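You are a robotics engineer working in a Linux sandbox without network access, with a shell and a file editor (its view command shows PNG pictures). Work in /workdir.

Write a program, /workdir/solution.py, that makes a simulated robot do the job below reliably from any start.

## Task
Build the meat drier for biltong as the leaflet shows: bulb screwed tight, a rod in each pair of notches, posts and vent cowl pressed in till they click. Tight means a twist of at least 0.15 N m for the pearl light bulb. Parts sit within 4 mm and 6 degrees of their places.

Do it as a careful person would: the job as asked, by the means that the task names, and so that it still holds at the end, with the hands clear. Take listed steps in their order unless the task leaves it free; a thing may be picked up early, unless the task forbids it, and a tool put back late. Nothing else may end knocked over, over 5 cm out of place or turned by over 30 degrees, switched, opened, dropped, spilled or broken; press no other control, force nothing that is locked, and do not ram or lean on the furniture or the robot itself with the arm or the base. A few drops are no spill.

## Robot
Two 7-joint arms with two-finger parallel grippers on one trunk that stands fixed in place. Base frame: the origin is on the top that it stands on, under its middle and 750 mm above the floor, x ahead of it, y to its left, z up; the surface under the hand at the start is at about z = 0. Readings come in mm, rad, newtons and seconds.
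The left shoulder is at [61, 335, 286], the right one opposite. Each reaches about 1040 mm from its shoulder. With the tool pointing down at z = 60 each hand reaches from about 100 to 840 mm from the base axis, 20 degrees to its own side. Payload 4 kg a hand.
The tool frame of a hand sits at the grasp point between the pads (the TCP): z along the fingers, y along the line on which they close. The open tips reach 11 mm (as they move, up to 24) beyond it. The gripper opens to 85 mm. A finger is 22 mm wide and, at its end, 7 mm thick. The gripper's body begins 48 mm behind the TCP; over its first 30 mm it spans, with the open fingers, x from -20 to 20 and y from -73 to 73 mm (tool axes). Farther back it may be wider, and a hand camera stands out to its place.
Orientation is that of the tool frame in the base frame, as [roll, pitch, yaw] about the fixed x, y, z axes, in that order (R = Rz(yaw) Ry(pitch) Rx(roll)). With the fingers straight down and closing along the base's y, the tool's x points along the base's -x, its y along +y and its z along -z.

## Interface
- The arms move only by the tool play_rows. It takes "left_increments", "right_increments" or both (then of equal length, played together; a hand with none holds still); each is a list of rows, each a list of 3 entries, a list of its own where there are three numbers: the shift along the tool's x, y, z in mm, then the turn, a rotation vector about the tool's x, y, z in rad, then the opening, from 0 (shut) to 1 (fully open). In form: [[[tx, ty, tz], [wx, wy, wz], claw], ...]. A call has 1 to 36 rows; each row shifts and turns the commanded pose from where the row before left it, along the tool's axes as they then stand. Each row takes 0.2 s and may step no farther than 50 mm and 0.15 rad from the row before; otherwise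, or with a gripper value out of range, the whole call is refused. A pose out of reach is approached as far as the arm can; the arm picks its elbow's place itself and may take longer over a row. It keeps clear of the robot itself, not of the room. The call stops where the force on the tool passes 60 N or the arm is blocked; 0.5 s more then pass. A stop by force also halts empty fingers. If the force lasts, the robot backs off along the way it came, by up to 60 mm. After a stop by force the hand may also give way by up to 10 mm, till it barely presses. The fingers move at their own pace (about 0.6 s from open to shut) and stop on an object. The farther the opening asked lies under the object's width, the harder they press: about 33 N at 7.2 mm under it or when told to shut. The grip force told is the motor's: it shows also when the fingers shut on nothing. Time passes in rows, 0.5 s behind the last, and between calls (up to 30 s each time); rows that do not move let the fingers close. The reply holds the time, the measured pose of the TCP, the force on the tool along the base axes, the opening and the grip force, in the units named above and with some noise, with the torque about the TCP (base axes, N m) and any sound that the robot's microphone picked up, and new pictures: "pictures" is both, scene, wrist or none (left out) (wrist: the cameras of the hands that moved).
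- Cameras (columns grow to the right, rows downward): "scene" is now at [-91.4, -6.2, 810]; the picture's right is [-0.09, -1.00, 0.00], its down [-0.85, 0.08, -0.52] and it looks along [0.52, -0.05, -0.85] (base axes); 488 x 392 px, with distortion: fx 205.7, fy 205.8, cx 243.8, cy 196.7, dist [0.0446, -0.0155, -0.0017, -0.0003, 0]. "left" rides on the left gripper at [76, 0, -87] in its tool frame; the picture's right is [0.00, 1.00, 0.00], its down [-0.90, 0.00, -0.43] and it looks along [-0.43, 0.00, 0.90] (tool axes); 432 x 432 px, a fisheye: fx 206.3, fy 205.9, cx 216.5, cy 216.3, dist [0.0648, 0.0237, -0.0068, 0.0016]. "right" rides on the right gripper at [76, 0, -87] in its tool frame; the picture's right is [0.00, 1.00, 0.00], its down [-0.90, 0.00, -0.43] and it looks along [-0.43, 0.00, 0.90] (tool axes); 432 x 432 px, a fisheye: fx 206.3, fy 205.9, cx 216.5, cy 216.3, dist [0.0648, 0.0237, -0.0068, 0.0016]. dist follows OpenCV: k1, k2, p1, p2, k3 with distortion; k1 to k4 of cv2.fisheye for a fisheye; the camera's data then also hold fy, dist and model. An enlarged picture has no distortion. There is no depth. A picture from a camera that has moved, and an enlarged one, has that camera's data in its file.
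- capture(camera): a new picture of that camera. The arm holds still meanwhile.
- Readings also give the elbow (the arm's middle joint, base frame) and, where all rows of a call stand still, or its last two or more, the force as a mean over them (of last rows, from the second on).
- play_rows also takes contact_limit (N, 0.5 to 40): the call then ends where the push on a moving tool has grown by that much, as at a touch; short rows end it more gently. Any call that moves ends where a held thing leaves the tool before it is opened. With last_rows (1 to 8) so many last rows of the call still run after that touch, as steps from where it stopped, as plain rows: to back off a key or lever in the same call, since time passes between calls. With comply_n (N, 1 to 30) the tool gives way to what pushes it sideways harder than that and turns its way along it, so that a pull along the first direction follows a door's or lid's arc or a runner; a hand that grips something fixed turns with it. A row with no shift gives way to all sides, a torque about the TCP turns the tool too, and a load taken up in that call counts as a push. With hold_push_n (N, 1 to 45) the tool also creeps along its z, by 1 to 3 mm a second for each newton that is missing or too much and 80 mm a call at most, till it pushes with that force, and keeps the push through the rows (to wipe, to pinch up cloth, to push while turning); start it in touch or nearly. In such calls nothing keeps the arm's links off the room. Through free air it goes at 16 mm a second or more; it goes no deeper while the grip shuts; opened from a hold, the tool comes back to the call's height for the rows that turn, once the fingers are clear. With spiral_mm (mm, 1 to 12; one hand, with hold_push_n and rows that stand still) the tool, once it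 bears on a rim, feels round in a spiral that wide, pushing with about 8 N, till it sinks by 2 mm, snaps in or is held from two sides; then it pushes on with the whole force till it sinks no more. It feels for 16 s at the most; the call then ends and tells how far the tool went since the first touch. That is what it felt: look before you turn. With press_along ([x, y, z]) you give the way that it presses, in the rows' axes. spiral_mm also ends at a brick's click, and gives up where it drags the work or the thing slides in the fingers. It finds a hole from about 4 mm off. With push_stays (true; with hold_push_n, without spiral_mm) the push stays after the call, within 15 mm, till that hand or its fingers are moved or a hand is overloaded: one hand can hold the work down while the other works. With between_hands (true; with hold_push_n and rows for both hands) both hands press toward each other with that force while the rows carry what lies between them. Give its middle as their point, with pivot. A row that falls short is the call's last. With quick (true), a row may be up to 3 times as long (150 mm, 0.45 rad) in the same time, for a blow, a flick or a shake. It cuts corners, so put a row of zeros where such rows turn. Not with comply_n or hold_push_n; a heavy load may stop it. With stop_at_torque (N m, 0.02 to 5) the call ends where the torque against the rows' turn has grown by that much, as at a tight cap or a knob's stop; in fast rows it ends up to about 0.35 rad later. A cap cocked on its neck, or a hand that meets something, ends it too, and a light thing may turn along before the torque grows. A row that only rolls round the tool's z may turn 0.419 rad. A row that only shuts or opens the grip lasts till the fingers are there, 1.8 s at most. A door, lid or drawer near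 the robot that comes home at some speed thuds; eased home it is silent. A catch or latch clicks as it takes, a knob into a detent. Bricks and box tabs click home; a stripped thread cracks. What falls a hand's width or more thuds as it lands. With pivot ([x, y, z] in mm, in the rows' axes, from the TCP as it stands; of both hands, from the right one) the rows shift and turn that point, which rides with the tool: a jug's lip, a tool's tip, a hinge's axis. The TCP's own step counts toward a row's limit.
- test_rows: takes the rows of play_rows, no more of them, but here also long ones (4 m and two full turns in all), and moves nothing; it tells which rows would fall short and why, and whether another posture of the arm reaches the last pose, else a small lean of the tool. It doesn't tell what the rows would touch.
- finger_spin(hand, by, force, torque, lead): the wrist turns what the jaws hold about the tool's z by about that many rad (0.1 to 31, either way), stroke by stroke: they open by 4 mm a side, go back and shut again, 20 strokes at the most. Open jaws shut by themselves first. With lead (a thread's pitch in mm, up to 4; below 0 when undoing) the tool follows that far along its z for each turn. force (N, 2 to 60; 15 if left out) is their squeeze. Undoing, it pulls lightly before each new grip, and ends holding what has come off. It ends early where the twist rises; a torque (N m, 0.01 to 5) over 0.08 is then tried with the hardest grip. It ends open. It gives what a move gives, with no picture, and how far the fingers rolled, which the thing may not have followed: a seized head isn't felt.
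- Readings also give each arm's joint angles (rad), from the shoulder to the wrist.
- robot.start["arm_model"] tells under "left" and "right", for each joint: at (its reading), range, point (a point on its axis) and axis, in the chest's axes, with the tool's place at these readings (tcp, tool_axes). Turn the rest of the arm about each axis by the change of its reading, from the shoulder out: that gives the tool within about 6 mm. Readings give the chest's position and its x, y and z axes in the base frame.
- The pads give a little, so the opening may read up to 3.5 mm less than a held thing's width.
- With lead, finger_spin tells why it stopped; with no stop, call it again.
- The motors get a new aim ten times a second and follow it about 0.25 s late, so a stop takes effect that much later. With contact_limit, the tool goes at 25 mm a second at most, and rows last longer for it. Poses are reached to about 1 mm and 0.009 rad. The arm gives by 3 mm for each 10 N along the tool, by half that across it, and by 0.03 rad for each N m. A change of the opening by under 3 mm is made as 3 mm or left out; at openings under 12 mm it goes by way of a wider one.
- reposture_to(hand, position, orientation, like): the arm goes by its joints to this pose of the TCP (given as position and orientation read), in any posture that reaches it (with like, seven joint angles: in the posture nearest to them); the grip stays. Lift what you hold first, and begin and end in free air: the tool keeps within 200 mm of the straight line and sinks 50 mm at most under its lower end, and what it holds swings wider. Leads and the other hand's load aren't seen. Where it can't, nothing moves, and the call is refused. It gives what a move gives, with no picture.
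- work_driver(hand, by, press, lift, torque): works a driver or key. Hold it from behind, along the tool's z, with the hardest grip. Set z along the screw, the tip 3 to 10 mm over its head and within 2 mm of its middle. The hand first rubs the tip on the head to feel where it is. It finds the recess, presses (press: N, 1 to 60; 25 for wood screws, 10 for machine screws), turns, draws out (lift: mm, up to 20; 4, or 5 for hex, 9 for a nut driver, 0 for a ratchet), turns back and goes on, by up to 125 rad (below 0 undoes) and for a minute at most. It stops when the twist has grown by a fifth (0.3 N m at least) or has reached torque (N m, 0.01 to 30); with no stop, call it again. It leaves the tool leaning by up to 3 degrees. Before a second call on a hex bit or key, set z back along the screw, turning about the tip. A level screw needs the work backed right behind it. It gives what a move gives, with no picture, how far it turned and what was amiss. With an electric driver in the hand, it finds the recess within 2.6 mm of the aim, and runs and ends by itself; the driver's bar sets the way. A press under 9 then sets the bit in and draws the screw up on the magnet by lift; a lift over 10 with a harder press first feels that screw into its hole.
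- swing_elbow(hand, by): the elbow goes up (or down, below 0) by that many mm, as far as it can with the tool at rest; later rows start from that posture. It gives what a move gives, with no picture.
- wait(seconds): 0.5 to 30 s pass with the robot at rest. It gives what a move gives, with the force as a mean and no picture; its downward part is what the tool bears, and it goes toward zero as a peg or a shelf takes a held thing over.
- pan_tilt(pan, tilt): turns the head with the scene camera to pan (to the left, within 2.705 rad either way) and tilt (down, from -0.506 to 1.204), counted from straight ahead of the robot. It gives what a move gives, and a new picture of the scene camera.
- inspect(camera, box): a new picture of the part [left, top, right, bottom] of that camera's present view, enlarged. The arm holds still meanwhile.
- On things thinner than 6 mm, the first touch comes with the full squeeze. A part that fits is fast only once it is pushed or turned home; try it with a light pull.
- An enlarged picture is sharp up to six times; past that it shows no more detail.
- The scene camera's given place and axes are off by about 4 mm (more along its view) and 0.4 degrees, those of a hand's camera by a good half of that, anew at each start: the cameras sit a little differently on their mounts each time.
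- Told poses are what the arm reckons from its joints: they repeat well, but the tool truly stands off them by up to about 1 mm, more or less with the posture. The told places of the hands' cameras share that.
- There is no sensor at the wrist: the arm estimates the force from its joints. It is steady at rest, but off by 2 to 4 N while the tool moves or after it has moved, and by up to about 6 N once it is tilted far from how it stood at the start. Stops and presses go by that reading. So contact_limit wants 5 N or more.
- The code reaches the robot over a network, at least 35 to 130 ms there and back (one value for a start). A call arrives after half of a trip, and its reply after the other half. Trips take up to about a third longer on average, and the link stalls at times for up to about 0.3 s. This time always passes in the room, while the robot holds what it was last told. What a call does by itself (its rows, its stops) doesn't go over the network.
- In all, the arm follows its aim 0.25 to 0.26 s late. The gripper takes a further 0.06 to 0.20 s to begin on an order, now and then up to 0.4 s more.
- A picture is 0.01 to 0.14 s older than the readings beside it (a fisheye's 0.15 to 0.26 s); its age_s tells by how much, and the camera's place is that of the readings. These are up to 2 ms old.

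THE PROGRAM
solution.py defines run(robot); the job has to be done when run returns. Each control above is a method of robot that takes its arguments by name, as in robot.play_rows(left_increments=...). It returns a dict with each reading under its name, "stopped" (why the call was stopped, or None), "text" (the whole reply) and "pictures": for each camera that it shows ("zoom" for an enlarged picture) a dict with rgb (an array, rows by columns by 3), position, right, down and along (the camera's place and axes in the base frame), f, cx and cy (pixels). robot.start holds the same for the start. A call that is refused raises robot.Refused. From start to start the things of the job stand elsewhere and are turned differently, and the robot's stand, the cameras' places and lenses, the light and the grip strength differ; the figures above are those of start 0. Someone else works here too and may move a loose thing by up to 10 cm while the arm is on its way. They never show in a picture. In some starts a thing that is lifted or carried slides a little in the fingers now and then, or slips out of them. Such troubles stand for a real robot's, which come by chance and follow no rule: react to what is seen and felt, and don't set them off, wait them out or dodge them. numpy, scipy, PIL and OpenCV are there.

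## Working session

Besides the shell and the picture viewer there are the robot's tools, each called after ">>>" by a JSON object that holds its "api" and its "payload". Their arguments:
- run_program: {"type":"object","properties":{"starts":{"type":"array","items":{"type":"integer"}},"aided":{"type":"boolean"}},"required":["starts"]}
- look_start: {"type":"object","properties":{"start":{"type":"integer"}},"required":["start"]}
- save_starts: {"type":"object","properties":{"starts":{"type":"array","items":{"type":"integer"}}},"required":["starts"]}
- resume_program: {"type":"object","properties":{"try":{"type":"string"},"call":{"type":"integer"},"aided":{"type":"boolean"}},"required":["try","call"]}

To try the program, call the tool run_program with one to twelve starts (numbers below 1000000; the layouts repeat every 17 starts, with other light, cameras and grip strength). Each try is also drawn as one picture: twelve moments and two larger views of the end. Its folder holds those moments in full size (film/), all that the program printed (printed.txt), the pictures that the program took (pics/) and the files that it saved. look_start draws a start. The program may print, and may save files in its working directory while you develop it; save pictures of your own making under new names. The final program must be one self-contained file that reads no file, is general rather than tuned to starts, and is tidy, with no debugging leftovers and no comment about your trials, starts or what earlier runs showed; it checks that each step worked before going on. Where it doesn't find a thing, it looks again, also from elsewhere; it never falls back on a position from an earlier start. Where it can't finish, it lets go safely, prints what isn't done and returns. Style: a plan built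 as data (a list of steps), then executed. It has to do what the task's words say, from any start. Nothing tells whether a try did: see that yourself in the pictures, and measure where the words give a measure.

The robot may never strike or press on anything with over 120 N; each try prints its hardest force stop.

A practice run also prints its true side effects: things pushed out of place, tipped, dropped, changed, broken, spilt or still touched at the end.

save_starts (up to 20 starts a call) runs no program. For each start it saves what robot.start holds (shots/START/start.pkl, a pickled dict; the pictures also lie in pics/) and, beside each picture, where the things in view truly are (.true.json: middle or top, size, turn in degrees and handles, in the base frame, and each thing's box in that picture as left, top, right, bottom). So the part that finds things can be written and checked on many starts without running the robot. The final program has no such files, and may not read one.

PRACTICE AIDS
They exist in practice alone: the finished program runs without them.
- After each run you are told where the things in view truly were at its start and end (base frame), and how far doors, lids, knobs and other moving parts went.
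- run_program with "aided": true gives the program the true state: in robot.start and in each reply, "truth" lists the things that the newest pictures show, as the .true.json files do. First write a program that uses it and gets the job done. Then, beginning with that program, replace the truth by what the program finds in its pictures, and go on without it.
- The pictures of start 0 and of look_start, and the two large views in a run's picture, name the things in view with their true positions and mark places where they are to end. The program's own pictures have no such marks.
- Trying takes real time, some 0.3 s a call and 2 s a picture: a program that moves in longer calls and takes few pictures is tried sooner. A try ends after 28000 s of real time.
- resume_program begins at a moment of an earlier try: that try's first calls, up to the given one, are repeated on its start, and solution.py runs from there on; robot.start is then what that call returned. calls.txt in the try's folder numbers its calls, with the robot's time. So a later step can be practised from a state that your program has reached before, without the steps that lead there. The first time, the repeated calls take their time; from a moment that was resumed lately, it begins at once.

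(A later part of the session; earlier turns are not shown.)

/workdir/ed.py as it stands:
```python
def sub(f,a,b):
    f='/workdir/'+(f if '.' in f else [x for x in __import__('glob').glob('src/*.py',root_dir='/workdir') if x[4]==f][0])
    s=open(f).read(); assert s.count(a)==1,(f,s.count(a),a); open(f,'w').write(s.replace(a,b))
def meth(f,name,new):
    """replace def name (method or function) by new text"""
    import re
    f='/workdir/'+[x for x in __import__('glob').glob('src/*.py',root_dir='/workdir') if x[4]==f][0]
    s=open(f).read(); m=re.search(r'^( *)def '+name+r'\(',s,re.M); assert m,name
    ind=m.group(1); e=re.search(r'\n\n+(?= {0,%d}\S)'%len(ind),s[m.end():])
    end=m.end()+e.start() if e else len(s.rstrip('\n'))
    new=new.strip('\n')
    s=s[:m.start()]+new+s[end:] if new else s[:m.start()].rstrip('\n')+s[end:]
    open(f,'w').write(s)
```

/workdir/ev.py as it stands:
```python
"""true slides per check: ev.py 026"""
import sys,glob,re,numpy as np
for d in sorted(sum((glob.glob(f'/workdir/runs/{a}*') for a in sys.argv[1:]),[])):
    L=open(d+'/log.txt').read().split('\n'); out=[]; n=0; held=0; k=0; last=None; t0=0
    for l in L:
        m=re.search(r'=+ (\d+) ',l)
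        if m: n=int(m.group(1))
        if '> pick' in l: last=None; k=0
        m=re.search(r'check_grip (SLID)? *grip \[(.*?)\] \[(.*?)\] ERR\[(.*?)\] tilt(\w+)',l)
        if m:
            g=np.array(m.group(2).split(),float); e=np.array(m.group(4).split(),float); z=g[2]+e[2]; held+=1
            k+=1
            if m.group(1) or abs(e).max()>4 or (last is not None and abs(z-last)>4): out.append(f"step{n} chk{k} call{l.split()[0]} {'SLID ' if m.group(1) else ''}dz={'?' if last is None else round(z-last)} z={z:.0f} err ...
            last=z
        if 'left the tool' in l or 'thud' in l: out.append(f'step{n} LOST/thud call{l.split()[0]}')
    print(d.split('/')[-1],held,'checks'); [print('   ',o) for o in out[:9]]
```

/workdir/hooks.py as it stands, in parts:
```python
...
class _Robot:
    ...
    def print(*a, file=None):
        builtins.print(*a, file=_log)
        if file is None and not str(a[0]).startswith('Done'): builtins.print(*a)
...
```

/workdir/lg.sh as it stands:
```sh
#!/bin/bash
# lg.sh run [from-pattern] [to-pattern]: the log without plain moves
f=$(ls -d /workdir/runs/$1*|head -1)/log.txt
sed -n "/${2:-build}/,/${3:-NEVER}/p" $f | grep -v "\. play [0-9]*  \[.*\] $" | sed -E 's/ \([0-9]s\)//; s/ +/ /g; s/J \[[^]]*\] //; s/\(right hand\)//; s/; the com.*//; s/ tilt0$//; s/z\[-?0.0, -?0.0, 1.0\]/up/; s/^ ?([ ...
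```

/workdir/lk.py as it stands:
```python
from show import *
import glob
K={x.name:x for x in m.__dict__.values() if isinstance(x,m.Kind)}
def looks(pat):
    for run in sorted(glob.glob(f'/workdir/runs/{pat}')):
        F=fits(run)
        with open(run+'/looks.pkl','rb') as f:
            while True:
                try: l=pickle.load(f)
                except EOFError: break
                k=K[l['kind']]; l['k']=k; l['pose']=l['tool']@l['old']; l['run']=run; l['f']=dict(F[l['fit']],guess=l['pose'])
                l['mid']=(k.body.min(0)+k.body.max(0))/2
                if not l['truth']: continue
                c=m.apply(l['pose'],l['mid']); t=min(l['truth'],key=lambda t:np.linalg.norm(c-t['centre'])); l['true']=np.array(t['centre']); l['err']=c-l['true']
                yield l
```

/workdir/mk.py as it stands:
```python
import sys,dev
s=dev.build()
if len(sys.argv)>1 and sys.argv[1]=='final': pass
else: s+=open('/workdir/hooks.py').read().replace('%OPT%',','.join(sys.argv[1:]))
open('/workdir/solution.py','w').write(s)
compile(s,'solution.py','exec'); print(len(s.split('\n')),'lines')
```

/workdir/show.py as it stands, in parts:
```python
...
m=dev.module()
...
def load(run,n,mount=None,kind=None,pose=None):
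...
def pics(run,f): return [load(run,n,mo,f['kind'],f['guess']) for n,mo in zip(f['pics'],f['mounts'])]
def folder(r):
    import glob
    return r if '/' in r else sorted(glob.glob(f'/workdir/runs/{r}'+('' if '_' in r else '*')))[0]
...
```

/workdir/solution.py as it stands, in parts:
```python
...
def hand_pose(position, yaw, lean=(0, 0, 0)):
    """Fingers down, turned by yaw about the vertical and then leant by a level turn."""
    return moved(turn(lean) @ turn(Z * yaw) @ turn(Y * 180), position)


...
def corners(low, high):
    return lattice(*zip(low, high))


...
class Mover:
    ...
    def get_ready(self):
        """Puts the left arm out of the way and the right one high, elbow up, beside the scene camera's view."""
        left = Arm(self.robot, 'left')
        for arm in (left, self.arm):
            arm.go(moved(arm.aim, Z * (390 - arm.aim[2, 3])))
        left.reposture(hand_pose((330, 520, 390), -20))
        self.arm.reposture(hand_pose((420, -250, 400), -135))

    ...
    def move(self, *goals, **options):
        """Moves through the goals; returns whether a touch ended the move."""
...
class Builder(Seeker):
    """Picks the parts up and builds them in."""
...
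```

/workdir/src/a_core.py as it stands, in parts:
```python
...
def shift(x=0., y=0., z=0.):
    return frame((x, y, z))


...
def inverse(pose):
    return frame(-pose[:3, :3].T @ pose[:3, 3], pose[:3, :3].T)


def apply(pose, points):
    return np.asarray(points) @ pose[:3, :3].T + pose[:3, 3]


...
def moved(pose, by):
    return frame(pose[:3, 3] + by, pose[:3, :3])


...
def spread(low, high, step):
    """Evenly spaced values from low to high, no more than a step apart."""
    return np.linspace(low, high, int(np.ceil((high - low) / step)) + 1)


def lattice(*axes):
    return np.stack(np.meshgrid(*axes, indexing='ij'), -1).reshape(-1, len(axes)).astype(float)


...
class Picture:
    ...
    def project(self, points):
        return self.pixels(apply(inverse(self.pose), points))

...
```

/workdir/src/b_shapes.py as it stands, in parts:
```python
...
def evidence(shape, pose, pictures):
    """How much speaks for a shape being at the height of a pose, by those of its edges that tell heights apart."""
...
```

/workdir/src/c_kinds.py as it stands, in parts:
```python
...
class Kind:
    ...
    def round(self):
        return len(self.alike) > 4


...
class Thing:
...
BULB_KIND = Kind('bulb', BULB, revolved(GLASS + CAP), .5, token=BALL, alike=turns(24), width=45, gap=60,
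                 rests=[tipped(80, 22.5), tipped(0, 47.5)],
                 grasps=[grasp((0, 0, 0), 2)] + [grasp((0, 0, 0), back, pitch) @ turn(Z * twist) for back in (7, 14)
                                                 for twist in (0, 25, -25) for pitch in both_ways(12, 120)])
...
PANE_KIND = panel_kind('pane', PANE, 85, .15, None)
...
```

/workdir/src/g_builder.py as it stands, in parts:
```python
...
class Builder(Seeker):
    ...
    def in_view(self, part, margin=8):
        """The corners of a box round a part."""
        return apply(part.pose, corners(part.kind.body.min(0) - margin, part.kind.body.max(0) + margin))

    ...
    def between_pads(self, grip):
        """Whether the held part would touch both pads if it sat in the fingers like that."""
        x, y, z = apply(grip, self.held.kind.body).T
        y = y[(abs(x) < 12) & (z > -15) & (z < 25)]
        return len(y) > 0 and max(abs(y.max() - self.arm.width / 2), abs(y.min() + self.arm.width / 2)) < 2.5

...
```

View /workdir/start0/pics/000_scene.png

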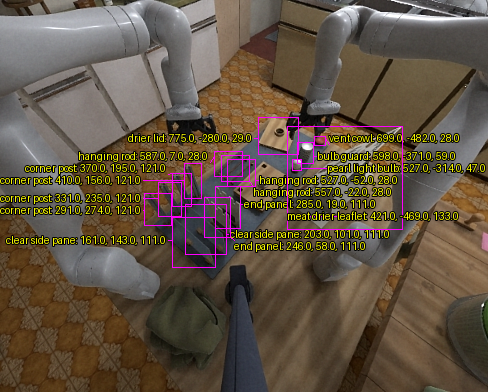

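```bash
cd /workdir; cat show.py dev.py; python3 rep.py 028 900; python3 ev.py 028; du -sh runs; df -h /workdir | tail -1; nproc
```

```text
import dev,pickle,sys,mont,cv2,numpy as np
m=dev.module()
def fits(run):
    F=[]
    with open(f'{run}/fits.pkl','rb') as f:
        while True:
            try: F.append(pickle.load(f))
            except EOFError: return F
def load(run,n,mount=None,kind=None,pose=None):
    k=pickle.load(open(f'{run}/k{n:03d}.pkl','rb')); d=k['data']; d['rgb']=cv2.imdecode(d['rgb'],1)
    p=m.Picture(d,k['mount'] if mount is None else mount,k['boxes']); p.tool=k['tool']; p.truth=k['truth']; p.things=k['things']; p.number=n
    if kind:
        K={x.name:x for x in m.__dict__.values() if isinstance(x,m.Kind)}
        own=min((i for i,t in enumerate(p.things) if t[0]==kind),key=lambda i:np.linalg.norm(p.things[i][1][:3,3]-pose[:3,3]),default=-1)
        for i,(nm,ps) in enumerate(p.things):
            if K[nm].solid and i!=own: e=np.array(K[nm].solid); p.boxes=p.boxes+[(ps@m.shift(*e.mean(0)),(e[1]-e[0])/2)]
    return p
def pics(run,f): return [load(run,n,mo,f['kind'],f['guess']) for n,mo in zip(f['pics'],f['mounts'])]
def folder(r):
    import glob
    return r if '/' in r else sorted(glob.glob(f'/workdir/runs/{r}'+('' if '_' in r else '*')))[0]
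if __name__=='__main__':
    run=folder(sys.argv[1]); F=fits(run); ims=[]
    for a in sys.argv[2:]:
        if a[0]=='p': p=load(run,int(a[1:])); ims.append(dev.draw(p,[],450)); cv2.putText(ims[-1],a,(3,14),0,.5,(0,255,255)); continue
        f=F[int(a)]
        for p in pics(run,f)[-5:]:
            ims.append(dev.draw(p,[(getattr(m,f['shape']),f['pose'])],450)); cv2.putText(ims[-1],f"#{a} p{p.number} q{f['q']:.2f}",(3,14),0,.5,(0,255,255))
    mont.mont(ims,cols=min(4,len(ims)),size=450)
import sys,pickle,json,glob,os
import numpy as np, cv2
def build(files=None):
    files=files or sorted(glob.glob('/workdir/src/[a-z]_*.py'))
    return '\n\n'.join(open(f).read() for f in files)
def module():
    import types
    m=types.ModuleType('drier'); sys.modules['drier']=m
    for f in sorted(glob.glob('/workdir/src/[a-z]_*.py')): exec(compile(open(f).read(),f,'exec'),m.__dict__)
    return m
def pic(d,mount=None,hand=True):
    import drier as m
    from lib0 import Rot
    if isinstance(d,str): d=pickle.load(open(d if d.endswith('.pkl') else d+'.pkl','rb'))
    tool=d['tool'] if 'tool' in d else m.frame(d['tcp'],d['R'])
    p=m.Picture(d,np.zeros(6) if mount is None else mount,[(tool@a,h) for a,h in m.hand_boxes(d['width'])] if hand else ())
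    p.tool=tool; return p
def draw(p,items,size=None,crop=None,gain=1.2):
    import drier as m
    im=np.clip(p.rgb[...,::-1]*gain,0,255).astype(np.uint8); o=np.zeros(2); k=1
    if crop is not None:
        c,r=crop; c=p.project(np.array(c,float)); r=r*p.scale(np.array(crop[0],float)); o=c-r; k=size/(2*r)
    elif size: k=size/im.shape[1]
    if size: im=cv2.warpAffine(im,np.array([[k,0,-o[0]*k],[0,k,-o[1]*k]]),(size,size),flags=cv2.INTER_CUBIC)
    im=np.ascontiguousarray(im)
    for shape,pose in items:
        s=shape.sample(p,pose,160)
        if s is None: continue
        for q in (p.project(m.apply(pose,s[0]))-o)*k: cv2.circle(im,(int(round(q[0]*8)),int(round(q[1]*8))),7,(0,255,0),-1,cv2.LINE_AA,3)
    return im
def surveys():
    for f in sorted(glob.glob('/workdir/runs/01[67]_start*/survey.pkl')):
        D=pickle.load(open(f,'rb')); T={}
        for t in D['truth']: T.setdefault(t['name'],{})[tuple(np.round(np.array(t['centre'])/5))]=t
        yield int(f.split('start')[1].split('/')[0]),D,{k:list(v.values()) for k,v in T.items()}
028_start0 done 15 4:slid,E[-1,1,34],slid | 7:slid | 14:"the cowl slipped out of the fingers",repick
028_start13 done 3 0:slid | 3:E[1,1,16],"the post slipped out of the fingers",seek,aside,"the hand has no room at the post",aside,"the hand has no room at the post",aside,"the hand has no room at the post",aside,"the hand has no room at the post",aside,"the hand has no room at the post",aside,"the hand has no room at the post",aside,"the hand has no room at the post",aside,"the hand has no room at the post",Stopped, because the post could not be built in. Not done: p
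028_start15 done 2 2:E[1,1,37],E[-12,10,35],E[-15,11,36],slid,E[-8,11,44],E[-9,9,44],slid,E[-6,8,32],E[-7,8,32],E[-23,15,26],E[-25,12,26],"the post has slid in the fingers",E[-25,12,25],E[-24,10,24],E[-28,9,24],E[-28,9,24],E[-30,9,24],E[-40,15,22],E[-41,12,22],E[-42,9,23],Stopped, because the post slipped out of the fingers. Not do
028_start0 62 checks
    step4 chk2 call200 SLID dz=37 z=214 err=[-1, 1, 34] rot=0.7
    step4 chk3 call203 SLID dz=0 z=214 err=[0, 0, 1] rot=0.4
    step7 chk2 call314 SLID dz=19 z=186 err=[0, 0, 0] rot=0.2
    step13 chk4 call559 dz=4 z=44 err=[0, 0, 0] rot=-10.3
    step14 LOST/thud call584
028_start13 12 checks
    step0 chk1 call58 SLID dz=? z=3 err=[0, 1, 1] rot=17.3
    step3 chk1 call172 dz=? z=191 err=[1, 1, 16] rot=-0.3
028_start15 27 checks
    step2 chk1 call145 dz=? z=213 err=[1, 1, 37] rot=0.3
    step2 chk2 call148 dz=-2 z=211 err=[-12, 10, 35] rot=-0.1
    step2 chk3 call151 dz=0 z=211 err=[-15, 11, 36] rot=-0.1
    step2 chk4 call154 SLID dz=0 z=211 err=[-8, 11, 44] rot=-5.6
    step2 chk5 call157 dz=0 z=210 err=[-9, 9, 44] rot=-5.6
    step2 chk6 call160 SLID dz=-1 z=210 err=[-6, 8, 32] rot=-10.2
    step2 chk7 call163 dz=0 z=209 err=[-7, 8, 32] rot=-11.
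    step2 chk8 call166 dz=-6 z=204 err=[-23, 15, 26] rot=-10.3
    step2 chk9 call169 dz=0 z=203 err=[-25, 12, 26] rot=-10.3
2.5G	runs
/dev/vda        252G  3.9G   78G   5% /
2
```

```bash
cd /workdir; cat > e1.py <<'EOF'
from ed import *
meth('g','look_at_grip','''
    def look_at_grip(self, pictures=(), doubt=1):
        """How the held part now sits in the fingers, as the cameras show it."""
        part, tool, shape = self.held, self.arm.pose, self.held.kind.shape
        pictures = [*pictures, self.take(self.in_view(part)), self.take(self.in_view(part, 25), 'scene')]
        if part.kind is PANE_KIND:
            pictures.append(self.close_up(apply(part.pose, part.kind.body), 11))
        pivot, roll = tool @ shift(0, 0, 8), 2 if part.kind is BULB_KIND else .2
        tilt = min(15, 30000 / shape.radius ** 2)
        near = np.array([.7 * doubt, .4, doubt, roll, tilt * doubt / 5, roll])
        pose, match = self.fit(part, pictures, near, pivot=pivot)
        proof = evidence(shape, pose, pictures)
        dropped = max((moved(pose, -Z * by) for by in spread(4.5, 51, 1.5)), key=lambda p: evidence(shape, p, pictures))
        for guess, wide, gain in ((dropped, near, 0), (moved(part.pose, -Z * 8), (2, .4, 8, roll, tilt, roll), .06)):
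            other, better = self.fit(part, pictures, wide, guess, pivot)
            more = evidence(shape, other, pictures)
            if more > max(proof, 0) + 12 and better > match + gain - .03 and self.between_pads(inverse(tool) @ other):
                pose, match, proof = other, better, more
        return inverse(tool) @ pose if match > part.kind.sure / 2 else self.grip
''')
EOF
python3 e1.py
cat > t13.py <<'EOF'
from lk import *
import types
np.set_printoptions(precision=0,suppress=True,linewidth=200)
class B(m.Builder):
    def __init__(s): pass
    def shade(s,*a): pass
    def take(s,*a,**k): return s.P.pop(0)
    close_up=take
    def fit(s,*a,**k):
        r=super().fit(*a,**k); s.log.append('q%.2f e%.0f dz%.0f'%(r[1],m.evidence(a[0].kind.shape,r[0],a[1]),(s.held.pose-r[0])[2,3])); return r
n=bad=0
for pat in sys.argv[2:]:
  for l in looks(pat):
    if sys.argv[1] not in (l['kind'],'all') or np.linalg.norm(l['err'][:2])>6: continue
    P=pics(l['run'],l['f']); k=3 if l['kind']=='pane' else 2
    b=B(); b.log=[]; b.P=P[-k:]; b.held=m.Thing(l['k'],l['pose']); b.grip=l['old']; b.arm=types.SimpleNamespace(pose=l['tool'],width=l['width'])
    g=b.look_at_grip(P[:-k],l['doubt']); e=m.apply(l['tool']@g,l['mid'])-l['true']; n+=1
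    if abs(e[2])>3.5 or abs(e[:2]).max()>2.5 or abs(l['err'][2])>4: print(l['run'][-11:],l['call'],l['kind'],'before',l['err'],'after',e,b.log,flush=True)
print(n)
EOF
time python3 t13.py all '028*' '027*' '026*'
```

```text
/028_start0 203 post before [ 1. -0. 34.] after [ 0. -0.  2.] ['q0.54 e-33 dz-0', 'q0.61 e91 dz32', 'q0.61 e91 dz32']
/028_start0 314 end panel before [-0. -2. 21.] after [-0. -0.  0.] ['q0.17 e-89 dz1', 'q0.68 e200 dz20', 'q0.68 e201 dz20']
/028_start0 380 pane before [ 1. -1.  1.] after [ 1.  1. -5.] ['q0.51 e75 dz5', 'q0.51 e22 dz9', 'q0.52 e129 dz-2']
/028_start0 407 pane before [ 1. -1.  1.] after [  1.   0. -19.] ['q0.40 e14 dz0', 'q0.41 e27 dz20', 'q0.45 e23 dz13']
/028_start0 412 pane before [ 0. -2.  1.] after [ 0. -0.  4.] ['q0.55 e104 dz-4', 'q0.55 e111 dz-3', 'q0.48 e42 dz-6']
/028_start0 559 lid before [-0. -1.  5.] after [ 0. -0. -0.] ['q0.71 e845 dz5', 'q0.74 e895 dz5', 'q0.72 e871 dz5']
028_start13 172 post before [-1.  0. 15.] after [-1. -0.  1.] ['q0.68 e16 dz-1', 'q0.71 e168 dz14', 'q0.70 e168 dz14']
028_start15 145 post before [-1. -0. 37.] after [-1. -0.  0.] ['q0.63 e0 dz-1', 'q0.66 e64 dz37', 'q0.56 e-57 dz24']Traceback (most recent call last):
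  File "/workdir/t13.py", line 13, in <module>
    for l in looks(pat):
             ~~~~~^^^^^
  File "/workdir/lk.py", line 7, in looks
    with open(run+'/looks.pkl','rb') as f:
         ~~~~^^^^^^^^^^^^^^^^^^^^^^^
FileNotFoundError: [Errno 2] No such file or directory: '/workdir/runs/027_start0/looks.pkl'

real	0m53.181s
user	0m49.856s
sys	0m0.382s
```

```bash
cd /workdir; ./lg.sh 028_start0 "= 8 " "= 10 " | cut -c1-130 | grep -n "check_grip\|play\|=====" | head -50; python3 - <<'EOF'
from lk import *
for l in looks('028_start0'):
    if l['kind']=='pane': print(l['call'],l['fit'],l['err'].round(),l['pose'][:3,3].round())
EOF
```

```text
1:340 > build ==================== 8 slide in clear pane 1 real 698s
7:352 . play 12 {'cl': 10} [335.7 60. 176.9] w18.0 F [0, 0, -1] 
9:354 . play 3 {'cl': 10} [335.5 60.2 204.3] w2.7 F [-2, 1, -2] 
13:357 < look_at_grip check_grip grip [ -0.3 0.1 164.6] [-0.1 -0. 0. ] ERR[ 0.2 -0.2 -0.1] tilt3
14:358 . play 36 {'cl': 10} [154.6 173.8 216.9] w2.7 F [-2, 1, -2] 
18:361 < look_at_grip check_grip grip [ -0.5 -0.4 164. ] [-0.1 0.1 -0.2] ERR[-0.2 0.1 0.9]
20:362 . play 18 {'cl': 10} [ 7.1 163.3 217.5] w2.7 F [-1, 1, -3] 
24:365 < look_at_grip check_grip grip [ 0.8 -0.3 162.5] [-0.1 0.6 -0.2] ERR[-0.2 0.2 3. ]
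25:366 . play 4 {'cl': 10} [ 0.1 160. 214.3] w2.7 F [-2, 0, -1] 
29:369 < look_at_grip check_grip grip [ -0.7 -0.5 165.7] [-0.1 -0.1 -0.2] ERR[ 0.1 -0.2 -1.3]
34:374 < look_at_grip check_grip grip [ -0.1 -0. 163.8] [-0.3 0.2 -0.2] ERR[-0.2 0.2 0.7] tilt5
40:380 < look_at_grip check_grip grip [ -0.1 -0.3 164.2] [-0.2 0. -0.1] ERR[-1.4 -0.2 0.8]
41:385 . play 8 {'cl': 7} [ -1.1 126.3 386.8] w2.7 F [-1, 0, -2] 
42:386 . play 21 {'cl': 15} [ -0.8 125.8 220.5] w2.7 F [-2, 0, -2] 
43:387 . play 10 {'cl': 9} [ -0.6 125.8 204.8] w2.7 F [-4, 1, 1] stopped in row 9 : TOUCH
54:393 > build ==================== 9 slide in clear pane 2 real 784s
59:402 . play 12 {'cl': 10} [395.1 58.8 177.8] w18.0 F [0, 1, 0] 
61:404 . play 3 {'cl': 10} [395.1 59.5 205.9] w2.7 F [1, 1, 1] 
65:407 < look_at_grip check_grip grip [ -0.6 -0.2 165.7] [-0. 0.1 0. ] ERR[-0.7 -0.3 0.3] tilt2
67:408 . play 36 {'cl': 10} [186. -81.9 188.8] w2.7 F [-3, -1, -3] 
68:409 . play 9 {'cl': 10} [ 83.8 -81.5 209.6] w2.7 F [-2, 0, -1] 
72:412 < look_at_grip check_grip grip [ -1.2 -1.2 161.7] [-0. 0.4 -0.2] ERR[-0.6 -0. 3.9]
73:413 . play 13 {'cl': 10} [ -1.1 -29.3 215.9] w2.7 F [-2, 0, -4] 
77:416 < look_at_grip check_grip grip [ -1.4 -0.4 165.4] [ 0. 0.2 -0.1] ERR[-0. 0.1 0.6]
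83:421 < look_at_grip check_grip grip [ -1.4 -0.5 165.5] [-0.1 0.2 -0.1] ERR[-0.1 0.1 0.2] tilt5
89:427 < look_at_grip check_grip grip [ -1.1 -0.6 165.1] [-0.1 0.1 -0. ] ERR[-0.6 -0.1 0.5]
90:432 . play 9 {'cl': 7} [ -2.5 5.2 388.5] w2.7 F [-3, -1, -2] 
91:433 . play 21 {'cl': 15} [ -1.5 5.7 220.2] w2.7 F [-2, 2, -2] 
92:434 . play 9 {'cl': 9} [ -1.6 5.5 205.8] w2.7 F [-4, -1, -1] stopped in row 8 : TOUCH
103:440 > build ==================== 10 lay rod 1 in its notches real 871s
357 223 [0. 0. 0.] [198. 106.  40.]
361 226 [-0. -1.  1.] [ 252. -107.   53.]
365 229 [-0. -1.  1.] [ 363. -204.   53.]
369 232 [-0. -0.  0.] [ 370. -207.   50.]
374 235 [-0. -1.  0.] [ 370. -208.  254.]
380 239 [ 1. -1.  1.] [ 397. -185.  248.]
407 249 [ 1. -1.  1.] [158. 146.  41.]
412 252 [ 0. -2.  1.] [482.  24.  45.]
416 255 [ 0. -1.  1.] [505. -73.  51.]
421 258 [ 0. -1.  1.] [505. -74. 253.]
427 262 [ 0. -1.  1.] [480. -99. 249.]
```

```bash
cd /workdir; python3 show.py 028_start0 249 252 223 226
```

```text
(no output)
```

View /workdir/v/a.png

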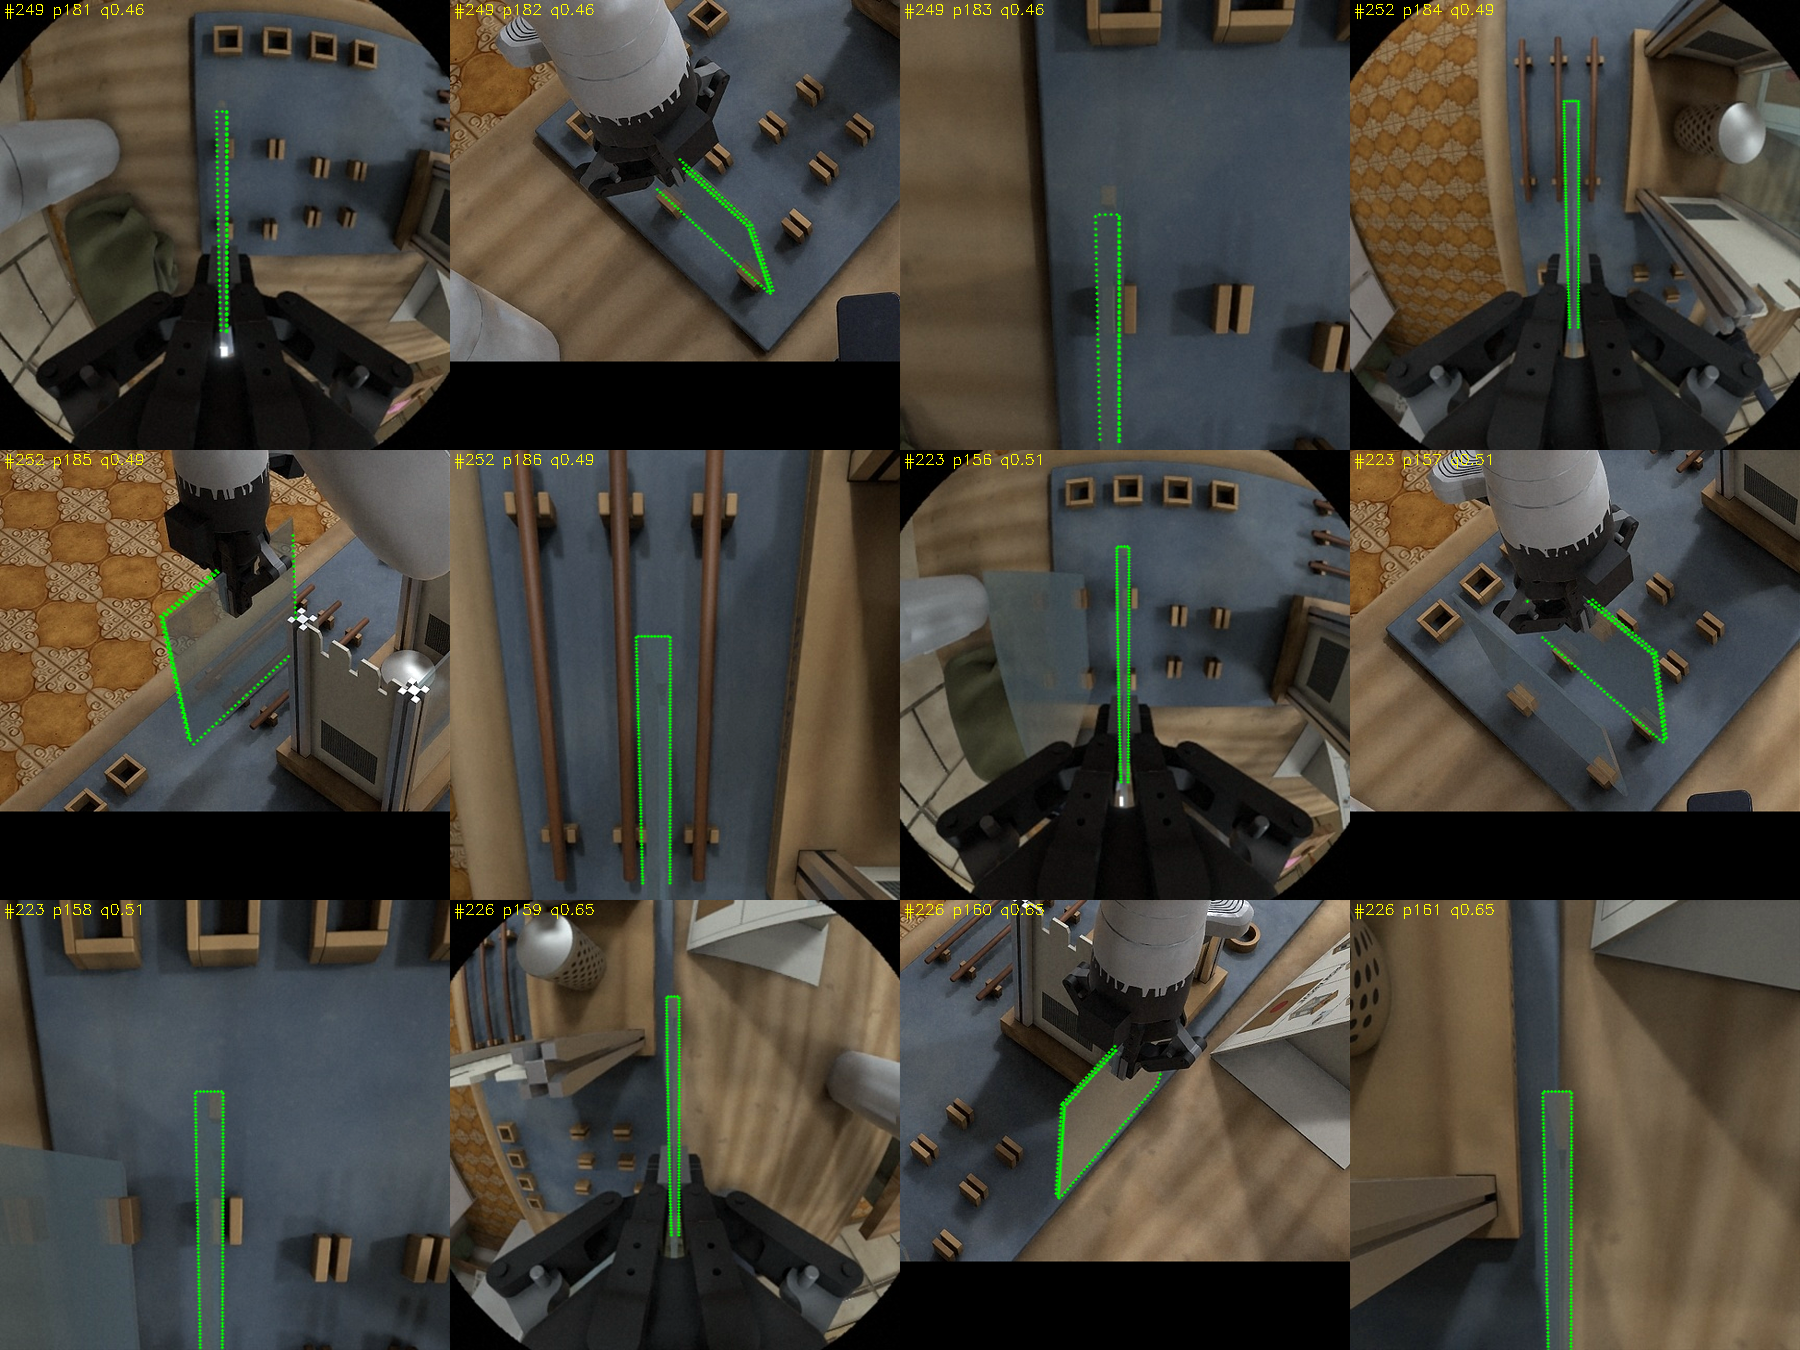

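```bash
cd /workdir; python3 ev.py 027 026 025 024 023 022 | head -60; python3 - <<'EOF'
from show import *
run=folder('028_start0'); ims=[]
for n in (181,184,156,159):
    p=load(run,n); im=p.rgb[230:400,150:280,::-1]; im=np.clip(255*(im/255)**.6,0,255).astype(np.uint8)
    ims.append(cv2.resize(im,None,fx=3.4,fy=3.4,interpolation=cv2.INTER_CUBIC))
cv2.imwrite('v/a.png',np.hstack(ims))
EOF
```

```text
022_start10 47 checks
    step0 chk1 call58 SLID dz=? z=15 err=[0, -1, 1] rot=-95.5
    step2 chk2 call170 dz=0 z=178 err=[0, 0, 4] rot=0.5
    step2 chk3 call175 dz=0 z=178 err=[0, 1, 4] rot=0.4
    step9 chk1 call417 SLID dz=? z=193 err=[1, 2, 15] rot=-0.1
    step9 chk2 call420 dz=0 z=194 err=[1, 1, 15] rot=-0.1
    step9 chk3 call424 dz=0 z=194 err=[2, 3, 14] rot=0.
    step9 chk1 call443 SLID dz=? z=193 err=[0, 2, 17] rot=0.4
    step9 chk2 call446 dz=0 z=193 err=[1, 2, 18] rot=0.3
    step9 chk3 call450 SLID dz=2 z=196 err=[1, 8, 1] rot=0.1
022_start2 59 checks
    step6 chk4 call269 dz=4 z=169 err=[1, 0, 2] rot=0.
    step8 chk6 call359 SLID dz=0 z=166 err=[0, -1, 5] rot=0.4
    step9 chk2 call387 SLID dz=-4 z=162 err=[-74, 3, -37] rot=-0.1
    step9 chk3 call390 dz=0 z=162 err=[-75, 3, -38] rot=-0.
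    step9 chk4 call393 dz=6 z=168 err=[-71, 2, -32] rot=0.1
    step9 chk5 call397 dz=0 z=168 err=[-72, -2, -34] rot=0.1
    step9 chk6 call402 SLID dz=0 z=168 err=[-72, 1, -40] rot=-0.5
    step9 chk7 call410 SLID dz=0 z=168 err=[-74, -2, -45] rot=-1.5
    step9 chk8 call420 SLID dz=-4 z=163 err=[-79, -2, -48] rot=-2.3
022_start4 0 checks
022_start5 52 checks
    step3 chk1 call201 SLID dz=? z=176 err=[1, 0, 1] rot=-1.2
    step8 chk5 call405 SLID dz=0 z=164 err=[0, 0, 4] rot=0.6Traceback (most recent call last):
  File "/workdir/ev.py", line 4, in <module>
    L=open(d+'/log.txt').read().split('\n'); out=[]; n=0; held=0; k=0; last=None; t0=0
      ~~~~^^^^^^^^^^^^^^
FileNotFoundError: [Errno 2] No such file or directory: '/workdir/runs/023_start10/log.txt'
```

View /workdir/v/a.png

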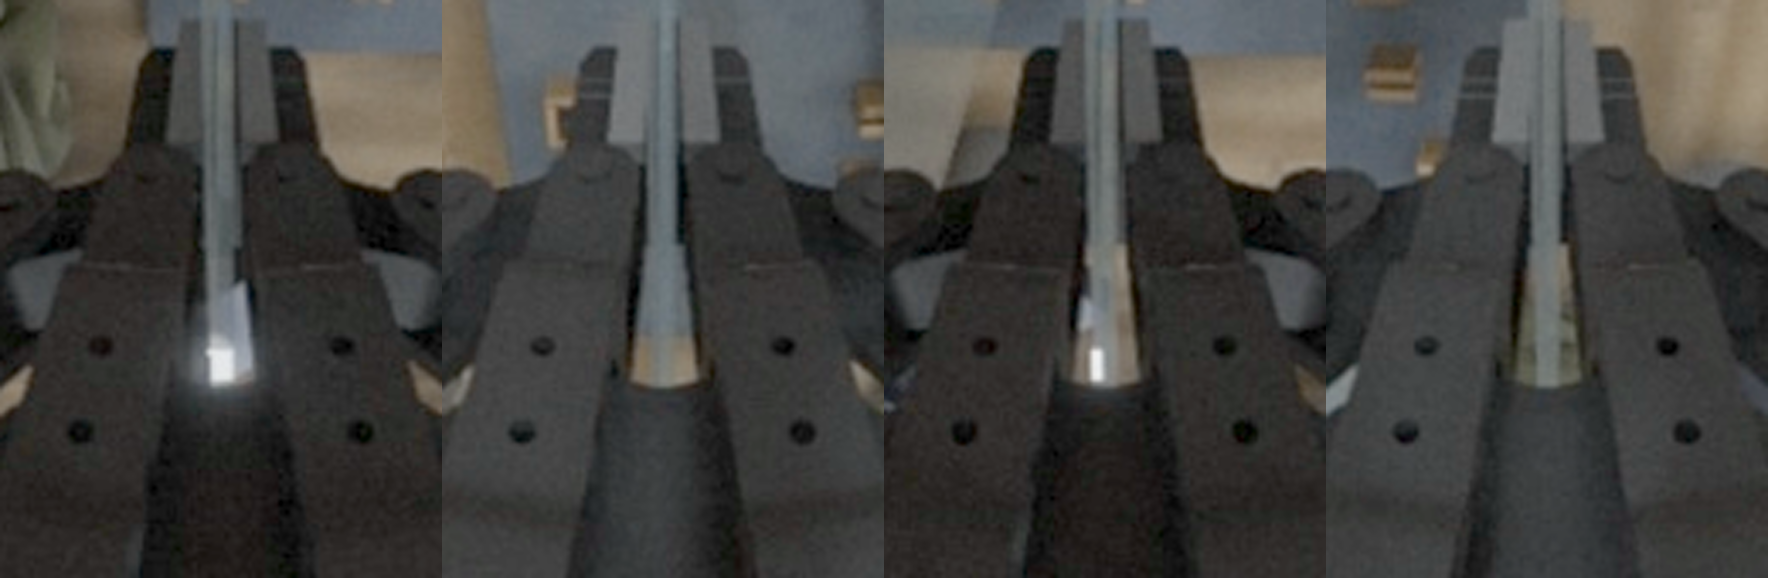

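```bash
cd /workdir; cat > t14.py <<'EOF'
from show import *
import glob
from scipy import ndimage
np.set_printoptions(precision=1,suppress=True,linewidth=200)
for run in sorted(glob.glob('runs/02[2-8]*')):
    out=[]
    for f in sorted(glob.glob(run+'/k*.pkl')):
        k=pickle.load(open(f,'rb'))
        if k['data'].get('model')!='fisheye': continue
        T=k['truth'].get('clear side pane')
        if not T: continue
        tool=k['tool']; c=min((m.apply(m.inverse(tool),t['centre']) for t in T),key=lambda c:np.hypot(*c[:2]))
        if np.hypot(*c[:2])>6 or c[2]>125: continue
        p=load(run,int(f[-7:-4])); ys=np.arange(-5,5,.05)
        rays=m.lattice(m.spread(13,26,.5),ys,[-33]); px=p.project(m.apply(tool,rays)).astype(np.float32).reshape(-1,len(ys),2)
        prof=cv2.remap(p.rgb.sum(2),px[...,0],px[...,1],cv2.INTER_CUBIC).mean(0)
        s=ndimage.gaussian_filter1d(prof,2,order=1); w=(s.argmin()-s.argmax())*.05
        ez=m.apply(m.inverse(tool),p.eye)
        out.append(f"{p.number}:{c[2]-99:.0f}/{ez[2]+(-33-ez[2])*3/w:.0f}")
    if out: print(run[5:],ez,' '.join(out))
EOF
python3 t14.py
```

```text
022_start10 [ 72.5  -2.1 -85.5] 163:-33/-31 165:-33/-31 167:-33/-35 169:-33/-32 173:-33/-32 180:-5/10 182:-5/-26 184:-5/-0 189:-5/-7 191:-5/-26
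022_start2 [ 74.8   1.5 -89.2] 150:-32/-46 152:-32/-41 154:-32/-40 156:-32/-40 158:-32/-34 162:-32/-34 169:-32/-48
022_start5 [ 72.2  -1.  -85. ] 161:-33/-38 163:-34/-35 165:-34/-35 167:-34/-48 171:-34/-37 178:-33/-47 180:-33/-48 182:-33/-35 184:-33/-35 188:-33/-49
026_start10 [ 73.5  -1.2 -85.2] 187:-33/-40 190:-33/-46 193:-29/-45 196:-29/-45 201:-30/-46 209:-35/-43 212:-35/-47 215:-34/-47 218:-35/-47 221:-34/-47 226:-35/-48
026_start4 [ 78.7   0.6 -88.1] 154:-33/-44 157:-33/-41 160:-33/-40 163:-33/-40 166:-33/-40 171:-33/-40 179:-33/-47 182:-33/-41 185:-34/-40 188:-34/-41 193:-33/-40
026_start5 [ 72.   -1.3 -85.3] 157:-33/-34 160:-32/-35 163:-33/-38 166:-33/-39 169:-33/-48 174:-32/-34 182:-33/-49 185:-33/-51 188:-34/-49 191:-33/-35 196:-33/-35
028_start0 [ 76.3  -0.4 -89.4] 156:-34/-37 159:-33/-35 162:-33/-35 165:-34/-35 168:-34/-40 173:-33/-39 181:-32/-48 184:-32/-34 187:-32/-35 190:-31/-33 195:-32/-39
```

```bash
cd /workdir; cat > t15.py <<'EOF'
from show import *
ims=[]
for r,n in [('022_start10',n) for n in (169,173,180,182,184,189,191)]+[('026_start10',190),('026_start10',212),('026_start5',182),('026_start5',191),('026_start4',157),('026_start4',179),('022_start2',150)]:
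    p=load(folder(r),n); ys=np.arange(-8,8,.07); xs=m.spread(-5,55,.15)[::-1]
    rays=m.lattice(xs,ys,[-33]); px=p.project(m.apply(p.tool,rays)).astype(np.float32).reshape(-1,len(ys),2)
    im=cv2.remap(p.rgb,px[...,0],px[...,1],cv2.INTER_CUBIC)[...,::-1]; im=np.ascontiguousarray(np.clip(255*(np.maximum(im,0)/200)**.6,0,255).astype(np.uint8))
    for x in (13,26): cv2.line(im,(0,int((55-x)/.15)),(20,int((55-x)/.15)),(0,255,0))
    cv2.putText(im,f'{r[4:]} {n}',(3,14),0,.5,(0,255,255)); ims.append(im)
cv2.imwrite('v/a.png',np.vstack([np.hstack(ims[:7]),np.hstack(ims[7:])]))
EOF
python3 t15.py
```

```text
(no output)
```

View /workdir/v/a.png

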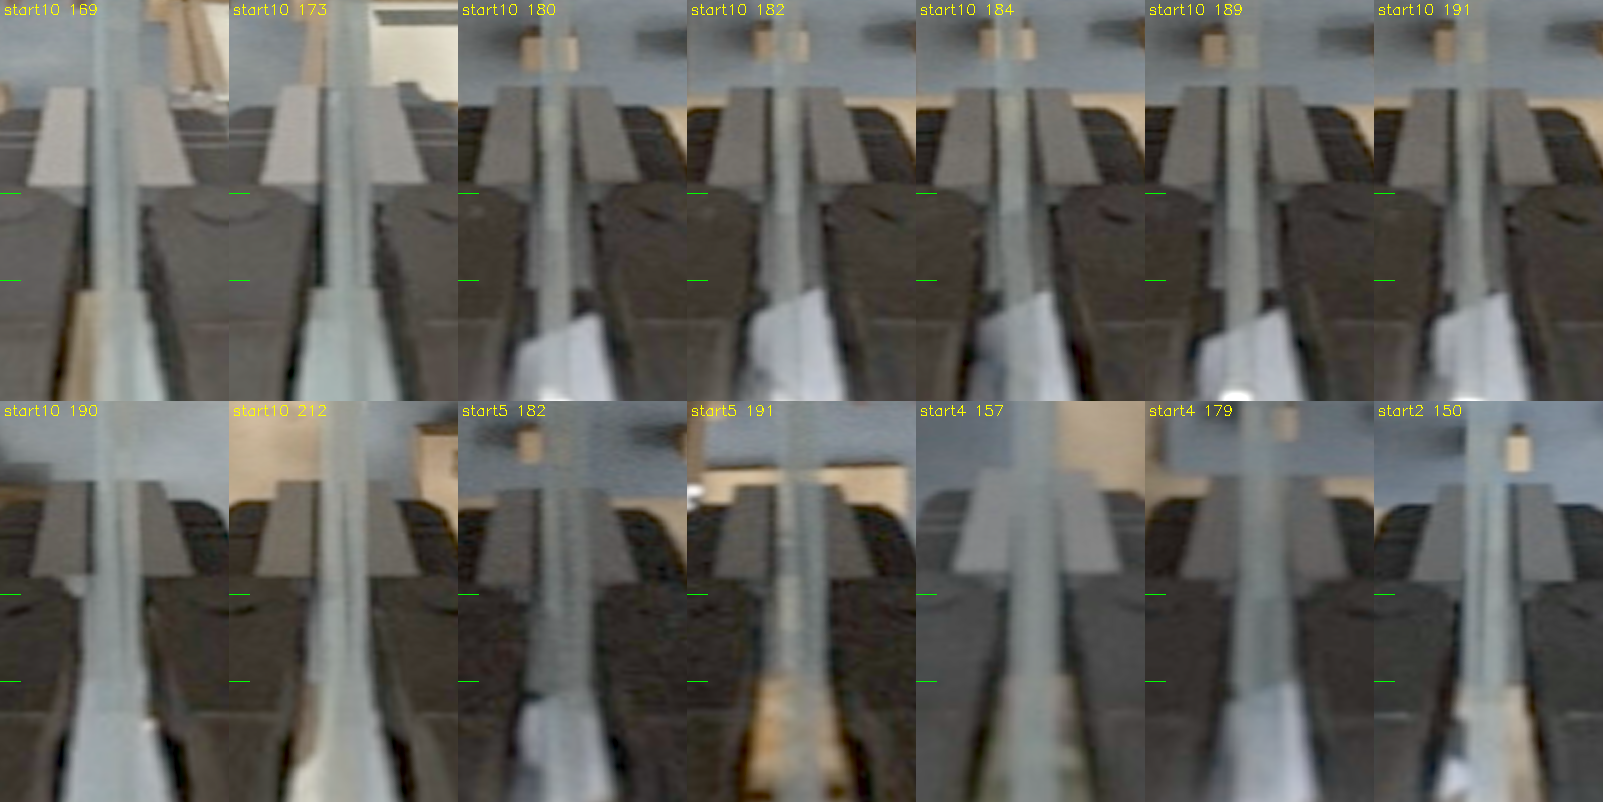

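```bash
cd /workdir; cat > x_band.py <<'EOF'

import pickle
def run(robot):
    b = Builder(robot); b.get_ready(); D = []
    T = [t for t in robot.start['truth'] if t['name'] == 'clear side pane']
    print(T[0])
    c = np.array(min(T, key=lambda t: t['centre'][0])['centre'])
    for yaw in (-135, 45 - 360):
        if yaw < -300: c = np.array(max(T, key=lambda t: t['centre'][0])['centre']); yaw = 45
        b.move(hand_pose((c[0], c[1], 390), yaw), rest=1)
        b.move(opening=22, rest=2)
        b.move(hand_pose((c[0], c[1], 260), yaw), rest=1)
        for depth in (5, 14, 20, 26, 33):
            if b.move(hand_pose((c[0], c[1], 210 - depth), yaw), step=6, contact_limit=10): print('touch'); break
            b.move(opening=0, rest=1)
            for lift in (0, 9):
                b.move(moved(b.arm.aim, Z * lift), rest=1)
                p = b.take(apply(b.arm.pose, corners((13, -5, -33), (44, 5, -33))))
                D.append(dict(data=p.data, tool=b.arm.pose, depth=210 + lift - b.arm.pose[2, 3], width=b.arm.width))
            b.move(moved(b.arm.aim, -Z * 9), step=4, contact_limit=7)
            b.move(opening=22, rest=2)
        b.move(hand_pose((c[0], c[1], 390), yaw), rest=1)
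    pickle.dump(D, open('band.pkl', 'wb'))
EOF
python3 mk.py final; cat x_band.py >> solution.py
```

```text
1540 lines
```

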